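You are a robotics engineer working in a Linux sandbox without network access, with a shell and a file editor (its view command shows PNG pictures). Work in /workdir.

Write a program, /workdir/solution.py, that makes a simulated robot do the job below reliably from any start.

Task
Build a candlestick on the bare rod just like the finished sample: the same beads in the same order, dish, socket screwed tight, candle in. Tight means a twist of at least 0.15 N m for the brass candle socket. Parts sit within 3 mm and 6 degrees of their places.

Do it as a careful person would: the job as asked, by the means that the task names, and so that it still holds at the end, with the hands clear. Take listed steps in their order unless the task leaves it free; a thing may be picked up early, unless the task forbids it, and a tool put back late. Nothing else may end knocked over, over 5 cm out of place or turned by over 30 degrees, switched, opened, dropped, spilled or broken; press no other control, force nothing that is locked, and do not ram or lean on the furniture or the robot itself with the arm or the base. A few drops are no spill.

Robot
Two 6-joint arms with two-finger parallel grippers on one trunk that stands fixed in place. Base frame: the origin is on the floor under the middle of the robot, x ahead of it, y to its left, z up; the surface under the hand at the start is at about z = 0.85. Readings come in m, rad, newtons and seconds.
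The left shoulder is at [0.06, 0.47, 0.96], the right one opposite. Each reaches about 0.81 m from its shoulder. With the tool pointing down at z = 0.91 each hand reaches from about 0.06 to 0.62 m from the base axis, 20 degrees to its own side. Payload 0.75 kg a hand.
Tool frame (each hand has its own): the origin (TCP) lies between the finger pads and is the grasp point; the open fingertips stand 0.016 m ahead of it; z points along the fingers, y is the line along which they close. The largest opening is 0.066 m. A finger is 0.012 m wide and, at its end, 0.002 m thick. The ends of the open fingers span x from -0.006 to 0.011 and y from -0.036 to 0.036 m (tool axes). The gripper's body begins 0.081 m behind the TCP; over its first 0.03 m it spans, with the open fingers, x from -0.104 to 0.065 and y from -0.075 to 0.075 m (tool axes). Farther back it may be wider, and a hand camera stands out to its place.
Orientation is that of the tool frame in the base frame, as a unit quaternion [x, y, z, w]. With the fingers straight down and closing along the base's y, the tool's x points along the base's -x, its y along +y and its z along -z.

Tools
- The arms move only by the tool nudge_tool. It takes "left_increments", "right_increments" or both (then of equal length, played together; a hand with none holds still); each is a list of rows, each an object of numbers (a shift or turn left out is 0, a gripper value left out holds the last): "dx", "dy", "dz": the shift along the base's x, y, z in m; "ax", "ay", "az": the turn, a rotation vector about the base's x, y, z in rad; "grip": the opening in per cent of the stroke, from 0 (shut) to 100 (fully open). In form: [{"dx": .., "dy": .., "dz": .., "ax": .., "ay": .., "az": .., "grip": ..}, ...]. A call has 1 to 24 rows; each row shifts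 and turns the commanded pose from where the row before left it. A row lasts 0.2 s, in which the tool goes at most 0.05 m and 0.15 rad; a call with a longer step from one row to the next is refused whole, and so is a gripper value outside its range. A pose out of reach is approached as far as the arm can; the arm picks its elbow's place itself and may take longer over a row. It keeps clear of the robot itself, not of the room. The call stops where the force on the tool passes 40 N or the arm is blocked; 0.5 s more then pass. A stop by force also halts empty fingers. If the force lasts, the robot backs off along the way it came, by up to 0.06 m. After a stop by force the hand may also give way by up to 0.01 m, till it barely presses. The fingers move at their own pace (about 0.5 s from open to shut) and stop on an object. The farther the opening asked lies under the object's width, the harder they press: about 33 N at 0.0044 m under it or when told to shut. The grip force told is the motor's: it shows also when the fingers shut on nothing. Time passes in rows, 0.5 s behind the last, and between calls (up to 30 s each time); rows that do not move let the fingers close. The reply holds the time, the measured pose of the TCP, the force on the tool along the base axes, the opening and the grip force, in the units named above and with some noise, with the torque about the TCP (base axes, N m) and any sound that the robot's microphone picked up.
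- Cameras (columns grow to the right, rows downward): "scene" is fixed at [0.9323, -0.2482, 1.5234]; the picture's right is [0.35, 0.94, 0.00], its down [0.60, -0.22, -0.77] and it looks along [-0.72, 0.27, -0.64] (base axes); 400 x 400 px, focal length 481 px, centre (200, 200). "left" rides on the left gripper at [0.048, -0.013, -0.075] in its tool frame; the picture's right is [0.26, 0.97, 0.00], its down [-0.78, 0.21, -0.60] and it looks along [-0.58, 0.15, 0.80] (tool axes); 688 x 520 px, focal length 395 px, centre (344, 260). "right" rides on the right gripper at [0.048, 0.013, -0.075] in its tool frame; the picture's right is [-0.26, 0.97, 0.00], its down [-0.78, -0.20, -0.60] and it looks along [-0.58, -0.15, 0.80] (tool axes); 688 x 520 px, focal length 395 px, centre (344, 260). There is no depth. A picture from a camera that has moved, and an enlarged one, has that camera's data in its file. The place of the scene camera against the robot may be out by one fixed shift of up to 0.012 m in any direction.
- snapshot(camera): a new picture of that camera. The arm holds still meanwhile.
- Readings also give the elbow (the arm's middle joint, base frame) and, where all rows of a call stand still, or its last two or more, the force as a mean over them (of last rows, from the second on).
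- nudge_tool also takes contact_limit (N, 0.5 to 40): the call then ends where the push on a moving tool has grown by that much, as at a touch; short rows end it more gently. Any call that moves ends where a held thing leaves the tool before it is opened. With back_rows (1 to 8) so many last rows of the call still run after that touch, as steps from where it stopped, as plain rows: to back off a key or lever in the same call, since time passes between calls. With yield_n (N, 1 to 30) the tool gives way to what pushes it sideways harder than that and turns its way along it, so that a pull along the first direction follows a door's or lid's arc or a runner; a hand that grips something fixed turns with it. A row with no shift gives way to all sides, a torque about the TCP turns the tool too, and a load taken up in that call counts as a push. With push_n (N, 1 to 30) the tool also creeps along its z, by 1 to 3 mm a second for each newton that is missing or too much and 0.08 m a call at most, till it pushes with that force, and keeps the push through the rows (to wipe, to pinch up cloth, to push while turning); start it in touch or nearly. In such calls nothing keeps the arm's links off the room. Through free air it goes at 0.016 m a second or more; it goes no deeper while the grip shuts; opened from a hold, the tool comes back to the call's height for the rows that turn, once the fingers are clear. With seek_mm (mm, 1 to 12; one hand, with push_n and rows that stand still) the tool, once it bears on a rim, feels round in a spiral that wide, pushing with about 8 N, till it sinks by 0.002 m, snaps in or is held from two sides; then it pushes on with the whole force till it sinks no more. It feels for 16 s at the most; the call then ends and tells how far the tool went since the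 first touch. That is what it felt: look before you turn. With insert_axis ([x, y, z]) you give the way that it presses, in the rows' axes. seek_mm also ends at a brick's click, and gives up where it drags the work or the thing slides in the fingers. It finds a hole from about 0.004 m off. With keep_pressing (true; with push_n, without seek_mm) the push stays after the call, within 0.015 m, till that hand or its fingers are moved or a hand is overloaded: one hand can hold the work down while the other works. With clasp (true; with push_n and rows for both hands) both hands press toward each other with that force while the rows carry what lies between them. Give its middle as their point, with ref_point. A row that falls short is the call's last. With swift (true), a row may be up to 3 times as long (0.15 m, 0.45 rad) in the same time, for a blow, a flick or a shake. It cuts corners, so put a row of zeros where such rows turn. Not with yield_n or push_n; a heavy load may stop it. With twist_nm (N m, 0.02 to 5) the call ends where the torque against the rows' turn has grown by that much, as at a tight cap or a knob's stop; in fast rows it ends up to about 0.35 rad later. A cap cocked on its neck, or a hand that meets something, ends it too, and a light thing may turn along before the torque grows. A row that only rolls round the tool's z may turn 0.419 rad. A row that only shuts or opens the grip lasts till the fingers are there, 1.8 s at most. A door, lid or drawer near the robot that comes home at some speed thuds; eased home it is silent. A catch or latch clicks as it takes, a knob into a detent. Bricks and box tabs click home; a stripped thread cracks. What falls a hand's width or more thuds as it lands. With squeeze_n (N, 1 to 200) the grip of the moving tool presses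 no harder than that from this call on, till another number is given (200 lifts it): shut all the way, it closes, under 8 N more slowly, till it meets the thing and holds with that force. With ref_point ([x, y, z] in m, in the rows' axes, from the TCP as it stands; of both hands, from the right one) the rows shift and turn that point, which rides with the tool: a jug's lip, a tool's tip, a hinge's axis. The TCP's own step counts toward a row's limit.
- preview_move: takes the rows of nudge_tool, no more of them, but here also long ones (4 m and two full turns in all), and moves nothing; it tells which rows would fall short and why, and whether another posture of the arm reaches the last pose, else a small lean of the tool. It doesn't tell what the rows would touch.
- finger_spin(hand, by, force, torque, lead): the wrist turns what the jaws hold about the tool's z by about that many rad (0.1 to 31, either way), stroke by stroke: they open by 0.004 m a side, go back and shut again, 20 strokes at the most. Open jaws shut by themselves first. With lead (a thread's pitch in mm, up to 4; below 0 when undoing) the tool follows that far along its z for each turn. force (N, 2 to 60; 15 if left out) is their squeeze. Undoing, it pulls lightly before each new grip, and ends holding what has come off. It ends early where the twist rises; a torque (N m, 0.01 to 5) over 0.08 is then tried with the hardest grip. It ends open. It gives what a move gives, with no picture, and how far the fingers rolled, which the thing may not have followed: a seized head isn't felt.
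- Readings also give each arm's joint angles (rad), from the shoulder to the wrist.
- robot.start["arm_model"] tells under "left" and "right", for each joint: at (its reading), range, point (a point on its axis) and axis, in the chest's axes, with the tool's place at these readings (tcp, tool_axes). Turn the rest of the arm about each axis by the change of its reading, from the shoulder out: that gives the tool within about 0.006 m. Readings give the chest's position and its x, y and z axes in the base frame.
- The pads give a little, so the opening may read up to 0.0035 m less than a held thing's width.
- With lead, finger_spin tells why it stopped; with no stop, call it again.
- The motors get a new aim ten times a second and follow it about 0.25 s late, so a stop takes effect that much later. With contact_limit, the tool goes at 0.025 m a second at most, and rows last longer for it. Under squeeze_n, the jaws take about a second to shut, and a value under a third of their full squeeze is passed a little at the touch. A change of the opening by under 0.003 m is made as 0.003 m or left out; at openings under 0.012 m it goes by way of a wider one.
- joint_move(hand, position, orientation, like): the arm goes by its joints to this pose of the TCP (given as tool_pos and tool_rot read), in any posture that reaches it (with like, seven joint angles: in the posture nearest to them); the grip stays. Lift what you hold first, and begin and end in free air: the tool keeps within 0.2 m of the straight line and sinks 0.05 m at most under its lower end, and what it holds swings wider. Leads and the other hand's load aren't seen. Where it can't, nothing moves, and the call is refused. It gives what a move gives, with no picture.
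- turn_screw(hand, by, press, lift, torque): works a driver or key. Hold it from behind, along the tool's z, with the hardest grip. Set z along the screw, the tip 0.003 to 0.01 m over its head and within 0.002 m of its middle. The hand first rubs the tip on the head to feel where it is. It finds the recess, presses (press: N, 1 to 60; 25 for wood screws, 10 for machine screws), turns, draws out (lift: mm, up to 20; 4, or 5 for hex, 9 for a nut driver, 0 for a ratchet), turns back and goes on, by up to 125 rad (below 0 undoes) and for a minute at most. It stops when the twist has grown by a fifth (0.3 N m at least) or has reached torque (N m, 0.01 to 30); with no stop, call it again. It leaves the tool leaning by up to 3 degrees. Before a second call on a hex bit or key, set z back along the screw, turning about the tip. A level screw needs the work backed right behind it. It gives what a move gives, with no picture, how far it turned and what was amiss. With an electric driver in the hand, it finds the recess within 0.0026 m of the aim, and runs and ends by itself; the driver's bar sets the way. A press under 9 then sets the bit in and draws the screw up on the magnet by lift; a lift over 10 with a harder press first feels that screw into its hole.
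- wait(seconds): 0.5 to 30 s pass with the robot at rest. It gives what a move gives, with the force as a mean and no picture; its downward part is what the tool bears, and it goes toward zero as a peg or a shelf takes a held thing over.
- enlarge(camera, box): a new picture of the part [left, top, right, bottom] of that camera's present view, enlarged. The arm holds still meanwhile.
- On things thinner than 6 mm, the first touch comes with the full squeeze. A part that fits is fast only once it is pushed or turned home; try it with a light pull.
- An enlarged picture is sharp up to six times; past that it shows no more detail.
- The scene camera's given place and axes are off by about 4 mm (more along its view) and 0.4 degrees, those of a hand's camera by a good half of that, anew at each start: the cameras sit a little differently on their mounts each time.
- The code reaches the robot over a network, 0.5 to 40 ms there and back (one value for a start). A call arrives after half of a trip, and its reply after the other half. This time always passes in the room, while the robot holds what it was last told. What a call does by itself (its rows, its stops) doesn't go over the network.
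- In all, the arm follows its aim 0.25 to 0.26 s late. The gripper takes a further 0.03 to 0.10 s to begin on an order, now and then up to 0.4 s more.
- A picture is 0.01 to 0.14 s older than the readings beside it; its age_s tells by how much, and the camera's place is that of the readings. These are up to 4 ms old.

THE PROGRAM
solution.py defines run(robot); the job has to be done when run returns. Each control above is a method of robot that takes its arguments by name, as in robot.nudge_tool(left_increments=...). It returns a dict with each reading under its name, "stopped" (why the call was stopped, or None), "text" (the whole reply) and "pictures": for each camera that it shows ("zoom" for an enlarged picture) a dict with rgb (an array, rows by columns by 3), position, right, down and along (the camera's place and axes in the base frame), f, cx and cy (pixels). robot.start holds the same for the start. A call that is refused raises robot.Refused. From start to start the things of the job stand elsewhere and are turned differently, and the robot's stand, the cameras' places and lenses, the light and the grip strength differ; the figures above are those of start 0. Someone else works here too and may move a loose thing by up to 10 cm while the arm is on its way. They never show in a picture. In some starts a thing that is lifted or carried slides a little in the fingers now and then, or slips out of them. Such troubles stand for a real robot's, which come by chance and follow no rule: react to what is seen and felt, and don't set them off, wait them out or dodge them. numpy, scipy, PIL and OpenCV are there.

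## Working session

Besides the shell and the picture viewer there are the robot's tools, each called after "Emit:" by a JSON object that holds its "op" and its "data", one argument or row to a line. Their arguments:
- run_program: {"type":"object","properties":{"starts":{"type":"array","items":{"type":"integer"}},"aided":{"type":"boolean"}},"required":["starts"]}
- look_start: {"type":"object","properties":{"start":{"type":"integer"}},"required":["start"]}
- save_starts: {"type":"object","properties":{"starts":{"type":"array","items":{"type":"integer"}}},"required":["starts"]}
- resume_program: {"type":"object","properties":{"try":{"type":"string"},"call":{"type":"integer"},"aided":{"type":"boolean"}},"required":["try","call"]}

Start 0 reads:
clock: 0.0
left_tool_pos: [0.3435, 0.2386, 1.0688]
left_tool_rot: [0.001, 1.0, 0.003, -0.004]
left_ft_force: [0.7, -0.3, 0.6]
left_wrist_torque: [0.0, 0.0, -0.02]
left_gripper_width: 0.066
left_grasp_force: 0.1
left_joint angles: [0.682, 0.028, 0.0, 1.508, 0.002, 1.616, 0.681]
left_elbow: [0.1129, 0.4272, 1.2581]
right_tool_pos: [0.2756, -0.091, 1.0677]
right_tool_rot: [-0.001, 1.0, -0.005, -0.003]
right_ft_force: [-0.1, -0.5, 0.6]
right_wrist_torque: [0.01, -0.06, 0.04]
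right_gripper_width: 0.066
right_grasp_force: 0.1
right_joint angles: [1.054, 0.283, 0.0, 1.169, 0.0, 1.703, 1.051]
right_elbow: [0.1289, -0.348, 1.232]
chest position: [-0.0003, -0.0002, 0.9602]
chest axes: [[1.0, -0.0002, 0.0], [0.0002, 1.0, 0.0], [0.0, 0.0, 1.0]]
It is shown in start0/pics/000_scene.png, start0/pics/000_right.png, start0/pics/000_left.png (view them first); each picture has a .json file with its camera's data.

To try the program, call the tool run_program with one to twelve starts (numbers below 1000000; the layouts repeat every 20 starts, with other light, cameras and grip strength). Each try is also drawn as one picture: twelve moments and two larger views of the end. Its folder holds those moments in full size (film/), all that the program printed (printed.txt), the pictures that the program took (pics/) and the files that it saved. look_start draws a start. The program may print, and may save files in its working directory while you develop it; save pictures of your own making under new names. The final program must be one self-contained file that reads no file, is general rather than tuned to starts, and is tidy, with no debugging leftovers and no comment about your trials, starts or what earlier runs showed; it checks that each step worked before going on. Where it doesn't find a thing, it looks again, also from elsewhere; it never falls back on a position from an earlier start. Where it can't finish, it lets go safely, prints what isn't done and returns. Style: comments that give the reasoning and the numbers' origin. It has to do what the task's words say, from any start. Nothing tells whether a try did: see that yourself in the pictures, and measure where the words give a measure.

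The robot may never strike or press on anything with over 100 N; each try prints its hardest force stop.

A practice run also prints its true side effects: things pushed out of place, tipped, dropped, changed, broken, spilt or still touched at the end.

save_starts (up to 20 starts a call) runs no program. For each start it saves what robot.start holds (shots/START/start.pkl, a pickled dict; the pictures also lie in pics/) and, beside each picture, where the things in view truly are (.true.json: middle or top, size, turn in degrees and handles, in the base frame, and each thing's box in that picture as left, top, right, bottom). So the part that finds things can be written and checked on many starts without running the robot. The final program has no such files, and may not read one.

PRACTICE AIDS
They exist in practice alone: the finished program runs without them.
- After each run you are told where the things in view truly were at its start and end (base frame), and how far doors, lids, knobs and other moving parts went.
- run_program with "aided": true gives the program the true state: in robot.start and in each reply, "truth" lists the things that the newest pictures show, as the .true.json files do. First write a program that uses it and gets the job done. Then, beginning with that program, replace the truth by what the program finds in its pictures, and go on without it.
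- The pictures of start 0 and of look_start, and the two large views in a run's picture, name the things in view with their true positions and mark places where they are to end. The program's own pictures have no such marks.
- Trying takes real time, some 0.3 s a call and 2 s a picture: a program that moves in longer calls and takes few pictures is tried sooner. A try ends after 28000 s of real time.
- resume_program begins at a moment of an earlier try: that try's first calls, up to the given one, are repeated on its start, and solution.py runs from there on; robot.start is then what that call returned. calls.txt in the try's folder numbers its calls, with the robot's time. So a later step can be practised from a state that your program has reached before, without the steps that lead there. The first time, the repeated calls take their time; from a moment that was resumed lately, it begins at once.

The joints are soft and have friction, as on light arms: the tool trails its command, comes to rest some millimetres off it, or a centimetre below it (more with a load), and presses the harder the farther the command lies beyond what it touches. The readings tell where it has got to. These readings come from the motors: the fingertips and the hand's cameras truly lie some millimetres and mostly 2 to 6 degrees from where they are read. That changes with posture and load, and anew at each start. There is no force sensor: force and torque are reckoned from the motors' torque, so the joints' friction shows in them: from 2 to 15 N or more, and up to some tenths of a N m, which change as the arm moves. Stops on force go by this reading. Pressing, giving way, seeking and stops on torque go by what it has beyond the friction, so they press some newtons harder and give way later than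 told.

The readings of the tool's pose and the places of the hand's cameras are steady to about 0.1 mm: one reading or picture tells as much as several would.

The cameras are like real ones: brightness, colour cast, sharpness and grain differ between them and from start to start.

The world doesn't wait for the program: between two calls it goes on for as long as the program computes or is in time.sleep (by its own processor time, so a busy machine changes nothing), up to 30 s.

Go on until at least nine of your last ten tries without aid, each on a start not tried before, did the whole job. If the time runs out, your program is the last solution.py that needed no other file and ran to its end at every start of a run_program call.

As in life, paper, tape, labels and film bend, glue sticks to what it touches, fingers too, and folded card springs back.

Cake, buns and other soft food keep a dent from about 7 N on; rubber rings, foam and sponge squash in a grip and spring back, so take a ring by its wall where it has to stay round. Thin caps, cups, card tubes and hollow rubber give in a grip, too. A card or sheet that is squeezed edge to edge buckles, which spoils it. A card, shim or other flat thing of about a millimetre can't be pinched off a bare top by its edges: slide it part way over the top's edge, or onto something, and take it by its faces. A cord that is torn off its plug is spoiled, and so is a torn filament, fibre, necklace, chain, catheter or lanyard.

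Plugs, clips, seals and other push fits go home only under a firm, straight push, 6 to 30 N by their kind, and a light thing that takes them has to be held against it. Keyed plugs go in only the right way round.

```bash
cd /workdir; ls -laR . | head -50; for f in start0/pics/*.json; do echo $f; cat $f; echo; done; nproc; free -g; python3 -V; pip list 2>/dev/null
```

```text
.:
total 16
drwxr-xr-x  4 agent agent 4096 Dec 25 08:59 .
drwxr-xr-x 22 root  root  4096 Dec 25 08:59 ..
drwxr-xr-x  2 agent agent 4096 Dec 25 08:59 pics
drwxr-xr-x  3 agent agent 4096 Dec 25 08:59 start0

./pics:
total 8
drwxr-xr-x 2 agent agent 4096 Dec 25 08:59 .
drwxr-xr-x 4 agent agent 4096 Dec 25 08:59 ..

./start0:
total 12
drwxr-xr-x 3 agent agent 4096 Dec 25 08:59 .
drwxr-xr-x 4 agent agent 4096 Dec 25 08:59 ..
drwxr-xr-x 2 agent agent 4096 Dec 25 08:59 pics

./start0/pics:
total 1304
drwxr-xr-x 2 agent agent   4096 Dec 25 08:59 .
drwxr-xr-x 3 agent agent   4096 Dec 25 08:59 ..
-rw-r--r-- 1 agent agent    196 Jan  1  1970 000_left.json
-rw-r--r-- 1 agent agent 491487 Jan  1  1970 000_left.png
-rw-r--r-- 1 agent agent    201 Jan  1  1970 000_right.json
-rw-r--r-- 1 agent agent 582479 Jan  1  1970 000_right.png
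-rw-r--r-- 1 agent agent    197 Jan  1  1970 000_scene.json
-rw-r--r-- 1 agent agent 237496 Jan  1  1970 000_scene.png
start0/pics/000_left.json
{"position": [0.2978, 0.2253, 1.1441], "right": [-0.2546, 0.967, 0.0067], "down": [0.7815, 0.2017, 0.5905], "along": [0.5697, 0.1555, -0.807], "f": 394.6, "cx": 344.0, "cy": 260.0, "age_s": 0.094}
start0/pics/000_right.json
{"position": [0.2274, -0.0777, 1.1426], "right": [0.2534, 0.9673, -0.0127], "down": [0.7803, -0.1966, 0.5938], "along": [0.5718, -0.1603, -0.8046], "f": 394.6, "cx": 344.0, "cy": 260.0, "age_s": 0.087}
start0/pics/000_scene.json
{"position": [0.9323, -0.2482, 1.5234], "right": [0.3466, 0.938, 0.0], "down": [0.6033, -0.2229, -0.7658], "along": [-0.7183, 0.2654, -0.6431], "f": 480.7, "cx": 200.0, "cy": 200.0, "age_s": 0.095}
2
               total        used        free      shared  buff/cache   available
Mem:               3           0           3           0           0           3
Swap:              0           0           0
Python 3.13.15
```

View /workdir/start0/pics/000_scene.png

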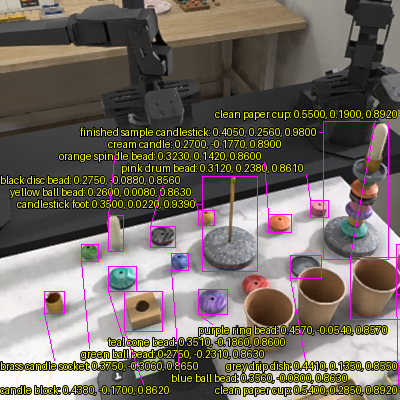

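View /workdir/start0/pics/000_right.png

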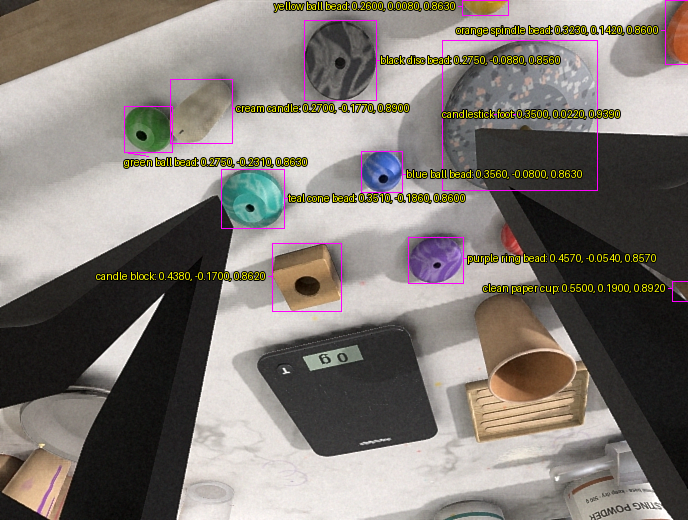

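View /workdir/start0/pics/000_left.png

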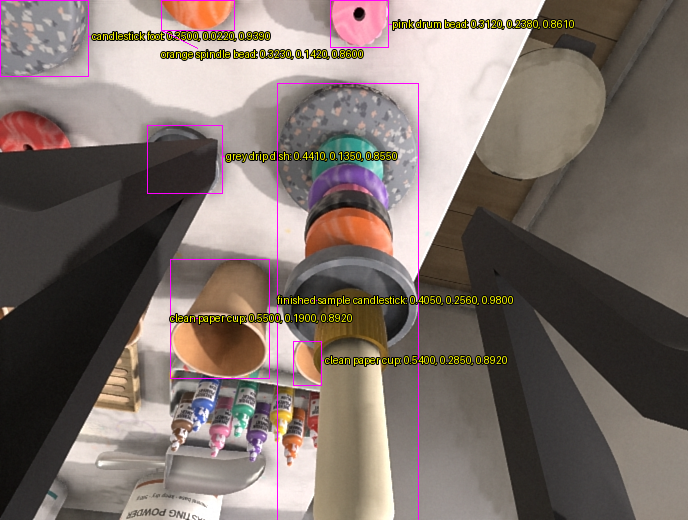

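Emit:
{"op": "save_starts", "data": {
  "starts": [0,1,2,3,4,5,6,7,8,9,10,11,12,13,14,15,16,17,18,19]
}}

```text
shots/0: start.pkl, pics/000_scene.true.json, pics/000_right.true.json, pics/000_left.true.json
shots/1: start.pkl, pics/000_scene.true.json, pics/000_right.true.json, pics/000_left.true.json
shots/2: start.pkl, pics/000_scene.true.json, pics/000_right.true.json, pics/000_left.true.json
shots/3: start.pkl, pics/000_scene.true.json, pics/000_right.true.json, pics/000_left.true.json
shots/4: start.pkl, pics/000_scene.true.json, pics/000_right.true.json, pics/000_left.true.json
shots/5: start.pkl, pics/000_scene.true.json, pics/000_right.true.json, pics/000_left.true.json
shots/6: start.pkl, pics/000_scene.true.json, pics/000_right.true.json, pics/000_left.true.json
shots/7: start.pkl, pics/000_scene.true.json, pics/000_right.true.json, pics/000_left.true.json
shots/8: start.pkl, pics/000_scene.true.json, pics/000_right.true.json, pics/000_left.true.json
shots/9: start.pkl, pics/000_scene.true.json, pics/000_right.true.json, pics/000_left.true.json
shots/10: start.pkl, pics/000_scene.true.json, pics/000_right.true.json, pics/000_left.true.json
shots/11: start.pkl, pics/000_scene.true.json, pics/000_right.true.json, pics/000_left.true.json
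shots/12: start.pkl, pics/000_scene.true.json, pics/000_right.true.json, pics/000_left.true.json
shots/13: start.pkl, pics/000_scene.true.json, pics/000_right.true.json, pics/000_left.true.json
shots/14: start.pkl, pics/000_scene.true.json, pics/000_right.true.json, pics/000_left.true.json
shots/15: start.pkl, pics/000_scene.true.json, pics/000_right.true.json, pics/000_left.true.json
shots/16: start.pkl, pics/000_scene.true.json, pics/000_right.true.json, pics/000_left.true.json
shots/17: start.pkl, pics/000_scene.true.json, pics/000_right.true.json, pics/000_left.true.json
shots/18: start.pkl, pics/000_scene.true.json, pics/000_right.true.json, pics/000_left.true.json
shots/19: start.pkl, pics/000_scene.true.json, pics/000_right.true.json, pics/000_left.true.json
```

```bash
cd /workdir; ls -R shots/0; cat shots/0/pics/000_scene.true.json; echo; python3 -c "
import pickle
d=pickle.load(open('shots/0/start.pkl','rb'))
for k,v in d.items():
    if k=='pictures':
        for c,p in v.items(): print(c,{a:(b.shape if a=='rgb' else b) for a,b in p.items()})
    else: print(k,repr(v))
"; python3 -c "
import numpy, scipy, PIL, cv2; print(numpy.__version__, scipy.__version__, PIL.__version__, cv2.__version__)
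import importlib
for m in ['matplotlib','torch','sklearn','numba','mujoco','skimage']:
    try: importlib.import_module(m); print(m,'yes')
    except Exception as e: print(m,'no')
"; which gcc g++ cc
```

```text
shots/0:
pics
start.pkl

shots/0/pics:
000_left.json
000_left.png
000_left.true.json
000_right.json
000_right.png
000_right.true.json
000_scene.json
000_scene.png
000_scene.true.json
{"time_s": 0.0, "things": [{"name": "candlestick foot", "centre": [0.35, 0.022, 0.939], "size": [0.104, 0.104, 0.178], "yaw": -86.0, "tilt": 0, "foot_top_z": [0.85, 1.028], "box": [202, 176, 257, 271]}, {"name": "teal cone bead", "centre": [0.351, -0.186, 0.86], "size": [0.05, 0.05, 0.02], "yaw": -40.0, "tilt": 0, "foot_top_z": [0.85, 0.87], "box": [108, 266, 136, 291]}, {"name": "yellow ball bead", "centre": [0.26, 0.008, 0.863], "size": [0.031, 0.031, 0.026], "yaw": 159.0, "tilt": 0, "foot_top_z": [0.85, 0.876], "box": [198, 210, 214, 225]}, {"name": "purple ring bead", "centre": [0.457, -0.054, 0.857], "size": [0.049, 0.049, 0.015], "yaw": -79.0, "tilt": 0, "foot_top_z": [0.85, 0.865], "box": [198, 289, 227, 314]}, {"name": "pink drum bead", "centre": [0.312, 0.238, 0.861], "size": [0.034, 0.034, 0.021], "yaw": -4.0, "tilt": 0, "foot_top_z": [0.85, 0.871], "box": [310, 200, 328, 217]}, {"name": "black disc bead", "centre": [0.275, -0.088, 0.856], "size": [0.047, 0.047, 0.012], "yaw": -93.0, "tilt": 0, "foot_top_z": [0.85, 0.862], "box": [150, 226, 175, 247]}, {"name": "orange spindle bead", "centre": [0.323, 0.142, 0.86], "size": [0.044, 0.044, 0.02], "yaw": -43.0, "tilt": 0, "foot_top_z": [0.85, 0.87], "box": [268, 214, 291, 232]}, {"name": "green ball bead", "centre": [0.275, -0.231, 0.863], "size": [0.031, 0.031, 0.026], "yaw": -159.0, "tilt": 0, "foot_top_z": [0.85, 0.876], "box":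 [81, 244, 98, 261]}, {"name": "grey drip dish", "centre": [0.441, 0.135, 0.855], "size": [0.056, 0.056, 0.009], "yaw": -88.0, "tilt": 0, "foot_top_z": [0.85, 0.859], "box": [290, 255, 321, 278]}, {"name": "cream candle", "centre": [0.27, -0.177, 0.89], "size": [0.021, 0.021, 0.08], "yaw": 46.0, "tilt": 0, "foot_top_z": [0.85, 0.93], "box": [108, 215, 123, 251]}, {"name": "brass candle socket", "centre": [0.375, -0.306, 0.865], "size": [0.028, 0.028, 0.03], "yaw": 119.0, "tilt": 0, "foot_top_z": [0.85, 0.88], "box": [44, 291, 64, 313]}, {"name": "finished sample candlestick", "centre": [0.405, 0.256, 0.98], "size": [0.104, 0.104, 0.26], "yaw": -83.0, "tilt": 0, "foot_top_z": [0.85, 1.11], "box": [323, 121, 388, 259]}, {"name": "blue ball bead", "centre": [0.356, -0.08, 0.863], "size": [0.031, 0.031, 0.026], "yaw": -90.0, "tilt": 0, "foot_top_z": [0.85, 0.876], "box": [171, 253, 188, 270]}, {"name": "clean paper cup", "centre": [0.54, 0.285, 0.892], "size": [0.075, 0.073, 0.083], "yaw": -95.0, "tilt": 0, "foot_top_z": [0.85, 0.933], "box": [396, 244, 400, 294]}, {"name": "candle block", "centre": [0.438, -0.17, 0.862], "size": [0.05, 0.05, 0.024], "yaw": -90.0, "tilt": 0, "foot_top_z": [0.85, 0.874], "box": [124, 291, 162, 331]}, {"name": "clean paper cup", "centre": [0.55, 0.19, 0.892], "size": [0.075, 0.073, 0.083], "yaw": -40.0, "tilt": 0, "foot_top_z": [0.85, 0.933], "box": [350, 257, 400, 319]}]}
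stopped None
text 'clock: 0.0\nleft_tool_pos: [0.3435, 0.2386, 1.0688]\nleft_tool_rot: [0.001, 1.0, 0.003, -0.004]\nleft_ft_force: [0.7, -0.3, 0.6]\nleft_wrist_torque: [0.0, 0.0, -0.02]\nleft_gripper_width: 0.066\nleft_grasp_force: 0.1\nleft_joint angles: [0.682, 0.028, 0.0, 1.508, 0.002, 1.616, 0.681]\nleft_elbow: [0.1129, 0.4272, 1.2581]\nright_tool_pos: [0.2756, -0.091, 1.0677]\nright_tool_rot: [-0.001, 1.0, -0.005, -0.003]\nright_ft_force: [-0.1, -0.5, 0.6]\nright_wrist_torque: [0.01, -0.06, 0.04]\nright_gripper_width: 0.066\nright_grasp_force: 0.1\nright_joint angles: [1.054, 0.283, 0.0, 1.169, 0.0, 1.703, 1.051]\nright_elbow: [0.1289, -0.348, 1.232]\nchest position: [-0.0003, -0.0002, 0.9602]\nchest axes: [[1.0, -0.0002, 0.0], [0.0002, 1.0, 0.0], [0.0, 0.0, 1.0]]'
clock 0.0
left_tool_pos [0.3435, 0.2386, 1.0688]
left_tool_rot [0.001, 1.0, 0.003, -0.004]
left_ft_force [0.7, -0.3, 0.6]
left_wrist_torque [0.0, 0.0, -0.02]
left_gripper_width 0.066
left_grasp_force 0.1
left_joint angles [0.682, 0.028, 0.0, 1.508, 0.002, 1.616, 0.681]
left_elbow [0.1129, 0.4272, 1.2581]
right_tool_pos [0.2756, -0.091, 1.0677]
right_tool_rot [-0.001, 1.0, -0.005, -0.003]
right_ft_force [-0.1, -0.5, 0.6]
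right_wrist_torque [0.01, -0.06, 0.04]
right_gripper_width 0.066
right_grasp_force 0.1
right_joint angles [1.054, 0.283, 0.0, 1.169, 0.0, 1.703, 1.051]
right_elbow [0.1289, -0.348, 1.232]
chest position [-0.0003, -0.0002, 0.9602]
chest axes [[1.0, -0.0002, 0.0], [0.0002, 1.0, 0.0], [0.0, 0.0, 1.0]]
scene {'position': array([ 0.9323, -0.2482,  1.5234]), 'right': array([0.3466, 0.938 , 0.    ]), 'down': array([ 0.6033, -0.2229, -0.7658]), 'along': array([-0.7183,  0.2654, -0.6431]), 'f': 480.7, 'cx': 200.0, 'cy': 200.0, 'age_s': 0.095, 'rgb': (400, 400, 3)}
right {'position': array([ 0.2274, -0.0777,  1.1426]), 'right': array([ 0.2534,  0.9673, -0.0127]), 'down': array([ 0.7803, -0.1966,  0.5938]), 'along': array([ 0.5718, -0.1603, -0.8046]), 'f': 394.6, 'cx': 344.0, 'cy': 260.0, 'age_s': 0.087, 'rgb': (520, 688, 3)}
left {'position': array([0.2978, 0.2253, 1.1441]), 'right': array([-0.2546,  0.967 ,  0.0067]), 'down': array([0.7815, 0.2017, 0.5905]), 'along': array([ 0.5697,  0.1555, -0.807 ]), 'f': 394.6, 'cx': 344.0, 'cy': 260.0, 'age_s': 0.094, 'rgb': (520, 688, 3)}
arm_model {'left': {'at': [0.6833, 0.02845, 0.0, 1.50814, 0.00192, 1.61565, 0.6812], 'range': [[-3.05433, 3.05433], [-1.81514, 1.22173], [0.0, 0.0], [0.03491, 3.10669], [-3.05433, 3.05433], [-1.8326, 2.19911], [-3.05433, 3.05433]], 'point': [[0.06, 0.47, -0.048], [0.06, 0.47, 0.0], [0.06, 0.47, 0.0], [0.1128, 0.427, 0.2982], [0.2678, 0.3009, 0.305], [0.3453, 0.2378, 0.3085], [0.3443, 0.2383, 0.2037]], 'axis': [[0.0, 0.0, -1.0], [0.6313, 0.7755, 0.0], [0.0, 0.0, 0.0], [0.6313, 0.7755, 0.0], [-0.7751, 0.6309, -0.0343], [0.6314, 0.7755, -0.002], [0.0094, -0.0051, 0.9999]], 'slides': [False, False, False, False, False, False, False], 'tcp': [0.3435, 0.2388, 0.1087], 'tool_axes': [[-1.0, 0.0012, 0.0086], [0.0013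, 1.0, 0.0051], [-0.0086, 0.0051, -1.0]]}, 'right': {'at': [1.054, 0.28222, 0.0, 1.16885, 0.00052, 1.70292, 1.05051], 'range': [[-3.05433, 3.05433], [-1.81514, 1.22173], [0.0, 0.0], [0.03491, 3.10669], [-3.05433, 3.05433], [-1.8326, 2.19911], [-3.05433, 3.05433]], 'point': [[0.06, -0.47, -0.0481], [0.06, -0.47, 0.0], [0.06, -0.47, 0.0], [0.1295, -0.3476, 0.2716], [0.2277, -0.175, 0.2954], [0.2767, -0.0887, 0.3074], [0.276, -0.0898, 0.2026]], 'axis': [[0.0, 0.0, 1.0], [-0.8694, 0.4941, 0.0], [0.0, 0.0, 0.0], [-0.8694, 0.4941, 0.0], [0.4906, 0.8632, 0.1194], [-0.8694, 0.4941, 0.0005], [-0.0066, -0.0106, -0.9999]], 'slides': [False, False, False, False, False, False, False], 'tcp': [0.2755, -0.0908, 0.1076], 'tool_axes': [[-1.0, -0.0027, 0.0058], [-0.0027, 0.9999, -0.0106], [-0.0058, -0.0106, -0.9999]]}}
2.3.5 1.16.1 12.3.0 4.12.0
matplotlib no
torch no
sklearn no
numba no
mujoco yes
skimage nowhich: no gcc in (/usr/local/sbin:/usr/local/bin:/usr/sbin:/usr/bin:/sbin:/bin)
which: no g++ in (/usr/local/sbin:/usr/local/bin:/usr/sbin:/usr/bin:/sbin:/bin)
which: no cc in (/usr/local/sbin:/usr/local/bin:/usr/sbin:/usr/bin:/sbin:/bin)
```

```bash
cd /workdir; mkdir -p dev; cat > dev/lst.py <<'E'
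import json,pickle,sys
for s in range(20):
    th={}
    for c in ['scene','left','right']:
        for t in json.load(open(f'shots/{s}/pics/000_{c}.true.json'))['things']:
            th.setdefault((t['name'],tuple(t['centre'])),[t,''])[1]+=c[0]
    d=pickle.load(open(f'shots/{s}/start.pkl','rb'))
    print('==',s,d['left_tool_pos'],d['right_tool_pos'],d['chest position'],d['pictures']['scene']['position'],d['pictures']['scene']['f'])
    for (n,c),(t,cams) in sorted(th.items(),key=lambda a:a[0][0].split()[-1]):
        print('   %-30s'%n,c,t['size'],t['tilt'],cams, {k:v for k,v in t.items() if k not in('name','centre','size','yaw','tilt','foot_top_z','box')} or '')
E
python3 dev/lst.py > dev/lst.txt; head -130 dev/lst.txt
python3 -c "
from PIL import Image
for k in range(2):
    im=Image.new('RGB',(2000,800))
    for i in range(10):
        im.paste(Image.open(f'shots/{k*10+i}/pics/000_scene.png'),(400*(i%5),400*(i//5)))
    im.save(f'dev/sc{k}.png')
"
```

```text
== 0 [0.3435, 0.2386, 1.0688] [0.2756, -0.091, 1.0677] [-0.0003, -0.0002, 0.9602] [ 0.9323 -0.2482  1.5234] 480.7
   teal cone bead                 (0.351, -0.186, 0.86) [0.05, 0.05, 0.02] 0 slr 
   yellow ball bead               (0.26, 0.008, 0.863) [0.031, 0.031, 0.026] 0 slr 
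   purple ring bead               (0.457, -0.054, 0.857) [0.049, 0.049, 0.015] 0 slr 
   pink drum bead                 (0.312, 0.238, 0.861) [0.034, 0.034, 0.021] 0 slr 
   black disc bead                (0.275, -0.088, 0.856) [0.047, 0.047, 0.012] 0 slr 
   orange spindle bead            (0.323, 0.142, 0.86) [0.044, 0.044, 0.02] 0 slr 
   green ball bead                (0.275, -0.231, 0.863) [0.031, 0.031, 0.026] 0 slr 
   blue ball bead                 (0.356, -0.08, 0.863) [0.031, 0.031, 0.026] 0 slr 
   candle block                   (0.438, -0.17, 0.862) [0.05, 0.05, 0.024] 0 slr 
   cream candle                   (0.27, -0.177, 0.89) [0.021, 0.021, 0.08] 0 slr 
   finished sample candlestick    (0.405, 0.256, 0.98) [0.104, 0.104, 0.26] 0 slr 
   clean paper cup                (0.54, 0.285, 0.892) [0.075, 0.073, 0.083] 0 slr 
   clean paper cup                (0.55, 0.19, 0.892) [0.075, 0.073, 0.083] 0 slr 
   grey drip dish                 (0.441, 0.135, 0.855) [0.056, 0.056, 0.009] 0 slr 
   candlestick foot               (0.35, 0.022, 0.939) [0.104, 0.104, 0.178] 0 slr 
   brass candle socket            (0.375, -0.306, 0.865) [0.028, 0.028, 0.03] 0 slr 
== 1 [0.3012, 0.2908, 1.1399] [0.2898, -0.0133, 1.0666] [-0.0, -0.0001, 0.96] [ 0.9757 -0.1577  1.4816] 474.4
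   teal cone bead                 (0.429, -0.205, 0.86) [0.05, 0.05, 0.02] 0 slr 
   yellow ball bead               (0.258, 0.221, 0.863) [0.031, 0.031, 0.026] 0 slr 
   purple ring bead               (0.44, -0.031, 0.857) [0.049, 0.049, 0.015] 0 slr 
   pink drum bead                 (0.295, 0.29, 0.861) [0.034, 0.034, 0.021] 0 slr 
   black disc bead                (0.288, -0.03, 0.856) [0.047, 0.047, 0.012] 0 slr 
   orange spindle bead            (0.325, 0.162, 0.86) [0.044, 0.044, 0.02] 0 slr 
   green ball bead                (0.378, -0.103, 0.863) [0.031, 0.031, 0.026] 0 slr 
   blue ball bead                 (0.356, -0.03, 0.863) [0.031, 0.031, 0.026] 0 slr 
   red ring bead                  (0.452, 0.08, 0.857) [0.049, 0.049, 0.015] 0 slr 
   candle block                   (0.438, -0.12, 0.862) [0.05, 0.05, 0.024] 0 slr 
   cream candle                   (0.282, -0.189, 0.89) [0.021, 0.021, 0.08] 0 slr 
   finished sample candlestick    (0.419, 0.311, 0.98) [0.104, 0.104, 0.26] 0 slr 
   clean paper cup                (0.55, 0.05, 0.892) [0.075, 0.073, 0.083] 0 slr 
   grey drip dish                 (0.433, 0.18, 0.855) [0.056, 0.056, 0.009] 0 slr 
   candlestick foot               (0.335, 0.068, 0.939) [0.104, 0.104, 0.178] 0 slr 
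   brass candle socket            (0.332, -0.234, 0.865) [0.028, 0.028, 0.03] 0 slr 
== 2 [0.294, 0.1986, 1.1323] [0.281, -0.0721, 1.0669] [-0.0, 0.0001, 0.96] [ 0.8849 -0.4909  1.4217] 500.9
   teal cone bead                 (0.349, -0.198, 0.86) [0.05, 0.05, 0.02] 0 slr 
   yellow ball bead               (0.287, 0.149, 0.863) [0.031, 0.031, 0.026] 0 slr 
   purple ring bead               (0.44, -0.087, 0.857) [0.049, 0.049, 0.015] 0 slr 
   pink drum bead                 (0.249, 0.225, 0.861) [0.034, 0.034, 0.021] 0 slr 
   black disc bead                (0.291, -0.069, 0.856) [0.047, 0.047, 0.012] 0 slr 
   orange spindle bead            (0.355, 0.139, 0.86) [0.044, 0.044, 0.02] 0 slr 
   green ball bead                (0.302, -0.315, 0.863) [0.031, 0.031, 0.026] 0 slr 
   blue ball bead                 (0.356, -0.08, 0.863) [0.031, 0.031, 0.026] 0 slr 
   red ring bead                  (0.452, 0.03, 0.857) [0.049, 0.049, 0.015] 0 slr 
   candle block                   (0.438, -0.17, 0.862) [0.05, 0.05, 0.024] 0 slr 
   cream candle                   (0.313, -0.128, 0.89) [0.021, 0.021, 0.08] 0 slr 
   finished sample candlestick    (0.411, 0.256, 0.98) [0.104, 0.104, 0.26] 0 slr 
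   clean paper cup                (0.55, 0.0, 0.892) [0.075, 0.073, 0.083] 0 slr 
   grey drip dish                 (0.444, 0.141, 0.855) [0.056, 0.056, 0.009] 0 slr 
   candlestick foot               (0.354, 0.037, 0.939) [0.104, 0.104, 0.178] 0 slr 
   brass candle socket            (0.393, -0.266, 0.865) [0.028, 0.028, 0.03] 0 slr 
== 3 [0.2767, 0.0885, 1.0675] [0.3042, -0.1811, 1.0691] [0.0001, -0.0, 0.96] [ 0.8539 -0.3679  1.6891] 494.8
   teal cone bead                 (0.366, -0.271, 0.86) [0.05, 0.05, 0.02] 0 slr 
   yellow ball bead               (0.405, 0.023, 0.863) [0.031, 0.031, 0.026] 0 slr 
   purple ring bead               (0.546, -0.136, 0.857) [0.049, 0.049, 0.015] 0 slr 
   pink drum bead                 (0.383, 0.195, 0.861) [0.034, 0.034, 0.021] 0 slr 
   black disc bead                (0.363, -0.181, 0.856) [0.047, 0.047, 0.012] 0 slr 
   orange spindle bead            (0.382, 0.104, 0.86) [0.044, 0.044, 0.02] 0 slr 
   green ball bead                (0.475, -0.38, 0.863) [0.031, 0.031, 0.026] 0 slr 
   blue ball bead                 (0.456, -0.18, 0.863) [0.031, 0.031, 0.026] 0 slr 
   red ring bead                  (0.552, -0.07, 0.857) [0.049, 0.049, 0.015] 0 slr 
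   candle block                   (0.538, -0.27, 0.862) [0.05, 0.05, 0.024] 0 slr 
   cream candle                   (0.452, -0.246, 0.89) [0.021, 0.021, 0.08] 0 slr 
   finished sample candlestick    (0.498, 0.14, 0.98) [0.104, 0.104, 0.26] 0 slr 
   clean paper cup                (0.65, -0.1, 0.892) [0.075, 0.073, 0.083] 0 slr 
   grey drip dish                 (0.488, 0.035, 0.855) [0.056, 0.056, 0.009] 0 slr 
   candlestick foot               (0.447, -0.078, 0.939) [0.104, 0.104, 0.178] 0 slr 
   brass candle socket            (0.543, -0.413, 0.865) [0.028, 0.028, 0.03] 0 slr 
== 4 [0.3132, 0.166, 1.1238] [0.2784, -0.082, 1.0677] [0.0001, 0.0001, 0.9601] [ 0.9625 -0.4217  1.4849] 490.5
   teal cone bead                 (0.312, -0.348, 0.86) [0.05, 0.05, 0.02] 0 slr 
   yellow ball bead               (0.274, 0.245, 0.863) [0.031, 0.031, 0.026] 0 slr 
   purple ring bead               (0.471, -0.152, 0.857) [0.049, 0.049, 0.015] 0 slr 
   pink drum bead                 (0.379, 0.116, 0.861) [0.034, 0.034, 0.021] 0 slr 
   black disc bead                (0.279, -0.136, 0.856) [0.047, 0.047, 0.012] 0 slr 
   orange spindle bead            (0.292, 0.091, 0.86) [0.044, 0.044, 0.02] 0 slr 
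   green ball bead                (0.267, -0.213, 0.863) [0.031, 0.031, 0.026] 0 slr 
   blue ball bead                 (0.356, -0.13, 0.863) [0.031, 0.031, 0.026] 0 slr 
   red ring bead                  (0.452, -0.02, 0.857) [0.049, 0.049, 0.015] 0 slr 
   candle block                   (0.438, -0.22, 0.862) [0.05, 0.05, 0.024] 0 slr 
   cream candle                   (0.295, -0.274, 0.89) [0.021, 0.021, 0.08] 0 slr 
   finished sample candlestick    (0.404, 0.215, 0.98) [0.104, 0.104, 0.26] 0 slr 
   clean paper cup                (0.55, -0.05, 0.892) [0.075, 0.073, 0.083] 0 slr 
   grey drip dish                 (0.446, 0.101, 0.854) [0.056, 0.056, 0.009] 0 slr 
   candlestick foot               (0.32, -0.03, 0.939) [0.104, 0.104, 0.178] 0 slr 
   brass candle socket            (0.405, -0.297, 0.865) [0.028, 0.028, 0.03] 0 slr 
== 5 [0.3067, 0.1775, 1.0685] [0.2696, -0.107, 1.0677] [-0.0, -0.0001, 0.9601] [ 1.0283 -0.1115  1.4784] 485.1
   teal cone bead                 (0.403, -0.217, 0.86) [0.05, 0.05, 0.02] 0 slr 
   yellow ball bead               (0.308, 0.111, 0.863) [0.031, 0.031, 0.026] 0 slr 
   purple ring bead               (0.497, -0.132, 0.857) [0.049, 0.049, 0.015] 0 slr 
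   pink drum bead                 (0.322, 0.177, 0.861) [0.034, 0.034, 0.021] 0 slr 
   black disc bead                (0.321, -0.129, 0.856) [0.047, 0.047, 0.012] 0 slr 
   orange spindle bead            (0.379, 0.088, 0.86) [0.044, 0.044, 0.02] 0 slr 
   green ball bead                (0.481, -0.317, 0.863) [0.031, 0.031, 0.026] 0 slr 
   blue ball bead                 (0.406, -0.13, 0.863) [0.031, 0.031, 0.026] 0 slr 
   red ring bead                  (0.502, -0.02, 0.857) [0.049, 0.049, 0.015] 0 slr 
   candle block                   (0.488, -0.22, 0.862) [0.05, 0.05, 0.024] 0 slr 
   cream candle                   (0.319, -0.279, 0.89) [0.021, 0.021, 0.08] 0 slr 
   finished sample candlestick    (0.422, 0.211, 0.98) [0.104, 0.104, 0.26] 0 slr 
   clean paper cup                (0.59, 0.235, 0.892) [0.075, 0.073, 0.083] 0 slr 
   grey drip dish                 (0.475, 0.101, 0.855) [0.056, 0.056, 0.009] 0 slr 
   candlestick foot               (0.399, -0.013, 0.939) [0.104, 0.104, 0.178] 0 slr 
   brass candle socket            (0.382, -0.295, 0.865) [0.028, 0.028, 0.03] 0 slr 
== 6 [0.2985, 0.1924, 1.1036] [0.2827, -0.0629, 1.0669] [-0.0, 0.0001, 0.9599] [ 0.9078 -0.2826  1.5964] 503.6
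   teal cone bead                 (0.427, -0.1, 0.86) [0.05, 0.05, 0.02] 0 slr 
   yellow ball bead               (0.359, 0.053, 0.863) [0.031, 0.031, 0.026] 0 slr 
   purple ring bead               (0.376, 0.204, 0.857) [0.049, 0.049, 0.015] 0 slr 
   pink drum bead                 (0.407, 0.274, 0.861) [0.034, 0.034, 0.021] 0 slr 
   black disc bead                (0.397, -0.026, 0.856) [0.047, 0.047, 0.012] 0 slr 
   orange spindle bead            (0.448, 0.189, 0.86) [0.044, 0.044, 0.02] 0 slr 
   green ball bead                (0.544, -0.25, 0.863) [0.031, 0.031, 0.026] 0 slr 
   blue ball bead                 (0.456, -0.03, 0.863) [0.031, 0.031, 0.026] 0 slr 
   red ring bead                  (0.552, 0.08, 0.857) [0.049, 0.049, 0.015] 0 slr 
   candle block                   (0.538, -0.12, 0.862) [0.05, 0.05, 0.024] 0 slr 
   cream candle                   (0.398, -0.217, 0.89) [0.021, 0.021, 0.08] 0 slr 
   finished sample candlestick    (0.509, 0.31, 0.98) [0.104, 0.104, 0.26] 0 slr 
   clean paper cup                (0.64, 0.145, 0.892) [0.075, 0.073, 0.083] 0 slr 
   grey drip dish                 (0.534, 0.193, 0.855) [0.056, 0.056, 0.009] 0 slr 
   candlestick foot               (0.445, 0.08, 0.939) [0.104, 0.104, 0.178] 0 slr 
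   brass candle socket            (0.428, -0.162, 0.865) [0.028, 0.028, 0.03] 0 slr 
== 7 [0.2821, 0.0669, 1.0674] [0.3424, -0.2402, 1.0691] [0.0, 0.0, 0.9599] [ 1.0263 -0.2899  1.5691] 448.3
   teal cone bead                 (0.357, -0.311, 0.86) [0.05, 0.05, 0.02] 0 slr 
   yellow ball bead               (0.399, 0.051, 0.863) [0.031, 0.031, 0.026] 0 slr 
   purple ring bead               (0.473, -0.158, 0.857) [0.049, 0.049, 0.015] 0 slr 
   pink drum bead                 (0.503, 0.06, 0.861) [0.034, 0.034, 0.021] 0 slr 
   black disc bead                (0.35, -0.189, 0.856) [0.047, 0.047, 0.012] 0 slr 
   orange spindle bead            (0.303, -0.109, 0.86) [0.044, 0.044, 0.02] 0 slr 
   green ball bead                (0.504, -0.342, 0.863) [0.031, 0.031, 0.026] 0 slr 
   blue ball bead                 (0.406, -0.18, 0.863) [0.031, 0.031, 0.026] 0 slr 
   red ring bead                  (0.502, -0.07, 0.857) [0.049, 0.049, 0.015] 0 slr 
   candle block                   (0.488, -0.27, 0.862) [0.05, 0.05, 0.024] 0 slr Traceback (most recent call last):
  File "/workdir/dev/lst.py", line 10, in <module>
    print('   %-30s'%n,c,t['size'],t['tilt'],cams, {k:v for k,v in t.items() if k not in('name','centre','size','yaw','tilt','foot_top_z','box')} or '')
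                         ~^^^^^^^^
KeyError: 'size'
```

View /workdir/dev/sc0.png

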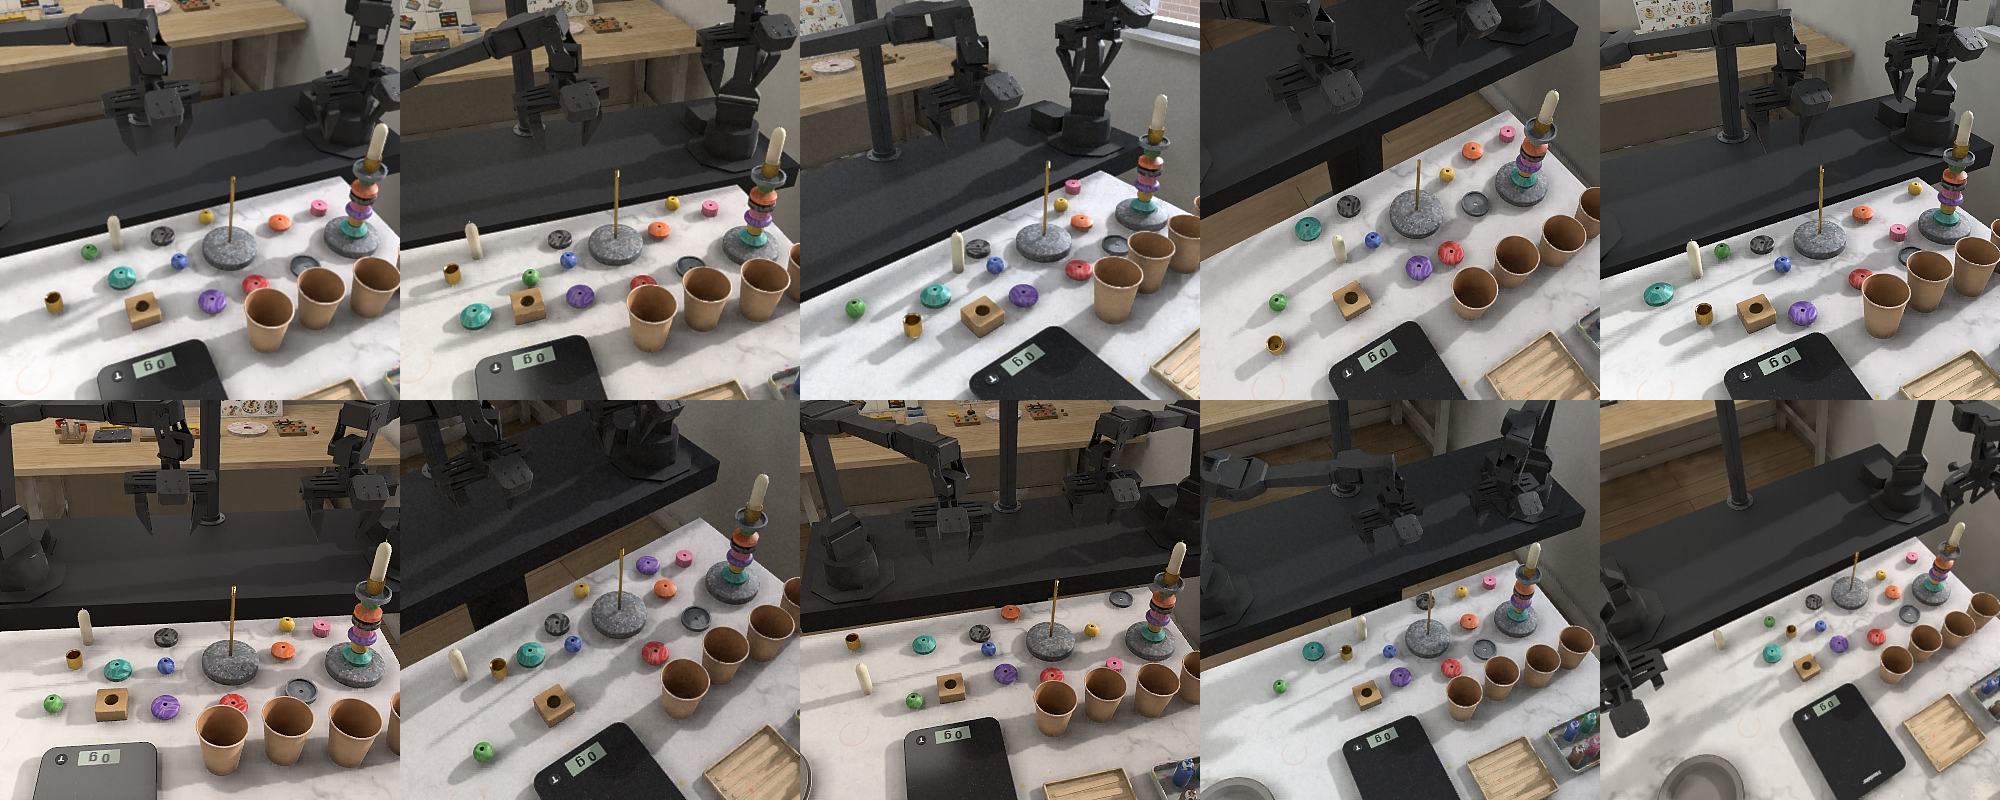

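View /workdir/dev/sc1.png

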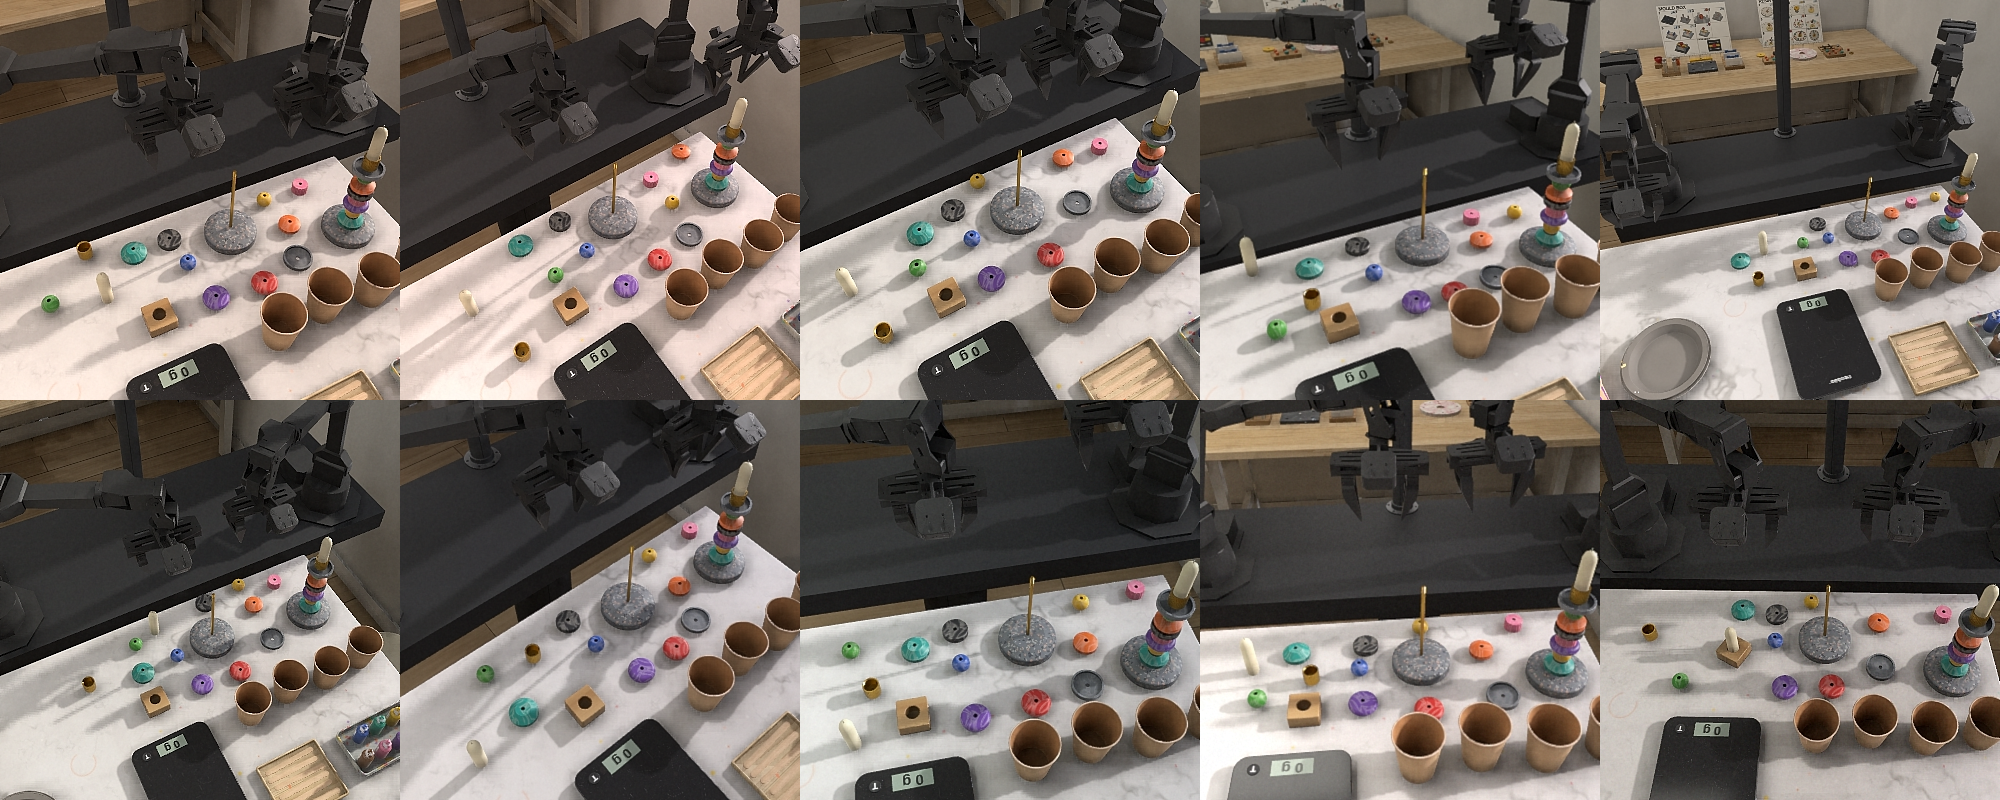

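```bash
cd /workdir; cat > dev/lst.py <<'E'
import json,pickle,sys
import numpy as np
rows={}
for s in range(20):
    th={}
    for c in ['scene','left','right']:
        for t in json.load(open(f'shots/{s}/pics/000_{c}.true.json'))['things']:
            if 'size' not in t:
                if c=='scene': print(s,t)
                continue
            th.setdefault((t['name'],tuple(t['centre'])),[t,''])[1]+=c[0]
    d=pickle.load(open(f'shots/{s}/start.pkl','rb'))
    out=f'{s:2d} L{np.round(d["left_tool_pos"],2)} R{np.round(d["right_tool_pos"],2)} '
    for key in ['foot','sample','teal','yellow','purple','pink','black','orange','green','dish','socket','cream']:
        m=[(c,t) for (n,c),(t,_) in th.items() if key in n]
        out+=' %s(%.0f,%.0f)'%(key[:3],m[0][0][0]*100,m[0][0][1]*100) if m else ' %s(?)'%key[:3]
    print(out)
    for (n,c),(t,_) in th.items(): rows.setdefault(n,set()).add((tuple(t['size']),c[2],t['tilt']))
for n,v in rows.items(): print(n,v)
E
python3 dev/lst.py
```

```text
 0 L[0.34 0.24 1.07] R[ 0.28 -0.09  1.07]  foo(35,2) sam(40,26) tea(35,-19) yel(26,1) pur(46,-5) pin(31,24) bla(28,-9) ora(32,14) gre(28,-23) dis(44,14) soc(38,-31) cre(27,-18)
 1 L[0.3  0.29 1.14] R[ 0.29 -0.01  1.07]  foo(34,7) sam(42,31) tea(43,-20) yel(26,22) pur(44,-3) pin(30,29) bla(29,-3) ora(32,16) gre(38,-10) dis(43,18) soc(33,-23) cre(28,-19)
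 2 L[0.29 0.2  1.13] R[ 0.28 -0.07  1.07]  foo(35,4) sam(41,26) tea(35,-20) yel(29,15) pur(44,-9) pin(25,22) bla(29,-7) ora(36,14) gre(30,-32) dis(44,14) soc(39,-27) cre(31,-13)
 3 L[0.28 0.09 1.07] R[ 0.3  -0.18  1.07]  foo(45,-8) sam(50,14) tea(37,-27) yel(40,2) pur(55,-14) pin(38,20) bla(36,-18) ora(38,10) gre(48,-38) dis(49,4) soc(54,-41) cre(45,-25)
 4 L[0.31 0.17 1.12] R[ 0.28 -0.08  1.07]  foo(32,-3) sam(40,22) tea(31,-35) yel(27,24) pur(47,-15) pin(38,12) bla(28,-14) ora(29,9) gre(27,-21) dis(45,10) soc(40,-30) cre(30,-27)
 5 L[0.31 0.18 1.07] R[ 0.27 -0.11  1.07]  foo(40,-1) sam(42,21) tea(40,-22) yel(31,11) pur(50,-13) pin(32,18) bla(32,-13) ora(38,9) gre(48,-32) dis(48,10) soc(38,-30) cre(32,-28)
 6 L[0.3  0.19 1.1 ] R[ 0.28 -0.06  1.07]  foo(44,8) sam(51,31) tea(43,-10) yel(36,5) pur(38,20) pin(41,27) bla(40,-3) ora(45,19) gre(54,-25) dis(53,19) soc(43,-16) cre(40,-22)
7 {'name': 'scale tare button', 'centre': [0.594, -0.335, 0.869], 'handles': [[0.594, -0.335, 0.871]], 'moves': 'slides', 'axis': [0.0, 0.0, -1.0], 'now': -0.0, 'shut_open': [0.0, 0.002], 'box': [116, 336, 126, 345]}
 7 L[0.28 0.07 1.07] R[ 0.34 -0.24  1.07]  foo(41,-4) sam(45,17) tea(36,-31) yel(40,5) pur(47,-16) pin(50,6) bla(35,-19) ora(30,-11) gre(50,-34) dis(31,16) soc(33,-46) cre(45,-43)
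 8 L[0.31 0.18 1.07] R[ 0.28 -0.08  1.07]  foo(40,-3) sam(44,19) tea(33,-29) yel(32,11) pur(47,-13) pin(32,19) bla(30,1) ora(41,8) gre(39,-38) dis(49,8) soc(37,-22) cre(34,-17)
 9 L[0.36 0.33 1.12] R[ 0.4  -0.47  1.04]  foo(30,10) sam(40,30) tea(36,-17) yel(30,21) pur(42,-2) pin(29,33) bla(28,-0) ora(36,20) gre(28,-14) dis(44,20) soc(33,-10) cre(28,-28)
10 L[0.31 0.17 1.07] R[ 0.28 -0.06  1.07]  foo(32,3) sam(41,25) tea(29,-16) yel(28,13) pur(44,-6) pin(28,22) bla(29,-9) ora(36,14) gre(33,-33) dis(43,12) soc(25,-25) cre(36,-24)
11 L[0.38 0.32 1.11] R[ 0.29 -0.03  1.07]  foo(36,6) sam(43,30) tea(32,-13) yel(41,19) pur(51,-1) pin(33,19) bla(31,-4) ora(30,30) gre(42,-11) dis(49,17) soc(52,-24) cre(39,-27)
12 L[0.27 0.1  1.07] R[ 0.27 -0.1   1.07]  foo(34,-2) sam(41,21) tea(30,-21) yel(24,-6) pur(44,-14) pin(28,21) bla(28,-13) ora(27,12) gre(36,-24) dis(38,9) soc(45,-34) cre(34,-36)
13 L[0.27 0.11 1.11] R[ 0.3  -0.18  1.07]  foo(32,-7) sam(42,15) tea(29,-28) yel(30,15) pur(44,-14) pin(28,6) bla(27,-18) ora(35,4) gre(41,-36) dis(44,1) soc(38,-30) cre(26,-37)
14 L[0.33 0.26 1.07] R[ 0.4  -0.47  1.04]  foo(38,8) sam(46,30) tea(41,-27) yel(33,34) pur(48,-0) pin(33,26) bla(34,-4) ora(36,18) gre(40,-10) dis(45,19) soc(49,-24) cre(40,-21)
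15 L[0.27 0.11 1.07] R[ 0.27 -0.11  1.07]  foo(35,-4) sam(38,21) tea(36,-22) yel(24,9) pur(44,-11) pin(27,18) bla(25,-1) ora(31,10) gre(29,-20) dis(41,9) soc(34,-33) cre(27,-15)
16 L[0.32 0.16 1.07] R[ 0.27 -0.1   1.07]  foo(38,-3) sam(41,19) tea(43,-30) yel(31,9) pur(50,-10) pin(31,20) bla(33,-14) ora(40,8) gre(33,-32) dis(48,5) soc(35,-23) cre(46,-40)
17 L[0.27 0.23 1.15] R[ 0.29 -0.03  1.07]  foo(38,9) sam(46,30) tea(36,-10) yel(32,21) pur(51,-2) pin(31,32) bla(33,-3) ora(41,19) gre(34,-22) dis(48,17) soc(43,-18) cre(52,-22)
18 L[0.27 0.11 1.11] R[ 0.28 -0.08  1.09]  foo(40,-2) sam(44,21) tea(35,-24) yel(31,-1) pur(48,-13) pin(31,17) bla(35,-12) ora(38,9) gre(46,-30) dis(48,11) soc(42,-21) cre(39,-32)
19 L[0.28 0.08 1.07] R[ 0.31 -0.18  1.09]  foo(35,-3) sam(42,21) tea(28,-20) yel(26,-6) pur(46,-11) pin(28,21) bla(29,-13) ora(31,8) gre(45,-30) dis(41,8) soc(34,-38) cre(38,-21)
candlestick foot {((0.104, 0.104, 0.178), 0.939, 0)}
teal cone bead {((0.05, 0.05, 0.02), 0.86, 0)}
yellow ball bead {((0.031, 0.031, 0.026), 0.863, 0)}
purple ring bead {((0.049, 0.049, 0.015), 0.857, 0)}
pink drum bead {((0.034, 0.034, 0.021), 0.861, 0)}
black disc bead {((0.047, 0.047, 0.012), 0.856, 0)}
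orange spindle bead {((0.044, 0.044, 0.02), 0.86, 0)}
green ball bead {((0.031, 0.031, 0.026), 0.863, 0)}
grey drip dish {((0.056, 0.056, 0.009), 0.855, 0), ((0.056, 0.056, 0.009), 0.854, 0)}
cream candle {((0.021, 0.021, 0.08), 0.89, 0), ((0.021, 0.021, 0.08), 0.896, 0)}
brass candle socket {((0.028, 0.028, 0.03), 0.865, 0)}
finished sample candlestick {((0.104, 0.104, 0.26), 0.98, 0)}
blue ball bead {((0.031, 0.031, 0.026), 0.863, 0)}
clean paper cup {((0.075, 0.073, 0.083), 0.892, 0)}
candle block {((0.05, 0.05, 0.024), 0.862, 0)}
red ring bead {((0.049, 0.049, 0.015), 0.857, 0)}
steel plate {((0.17, 0.168, 0.021), 0.864, 0), ((0.178, 0.178, 0.019), 0.86, 0)}
```

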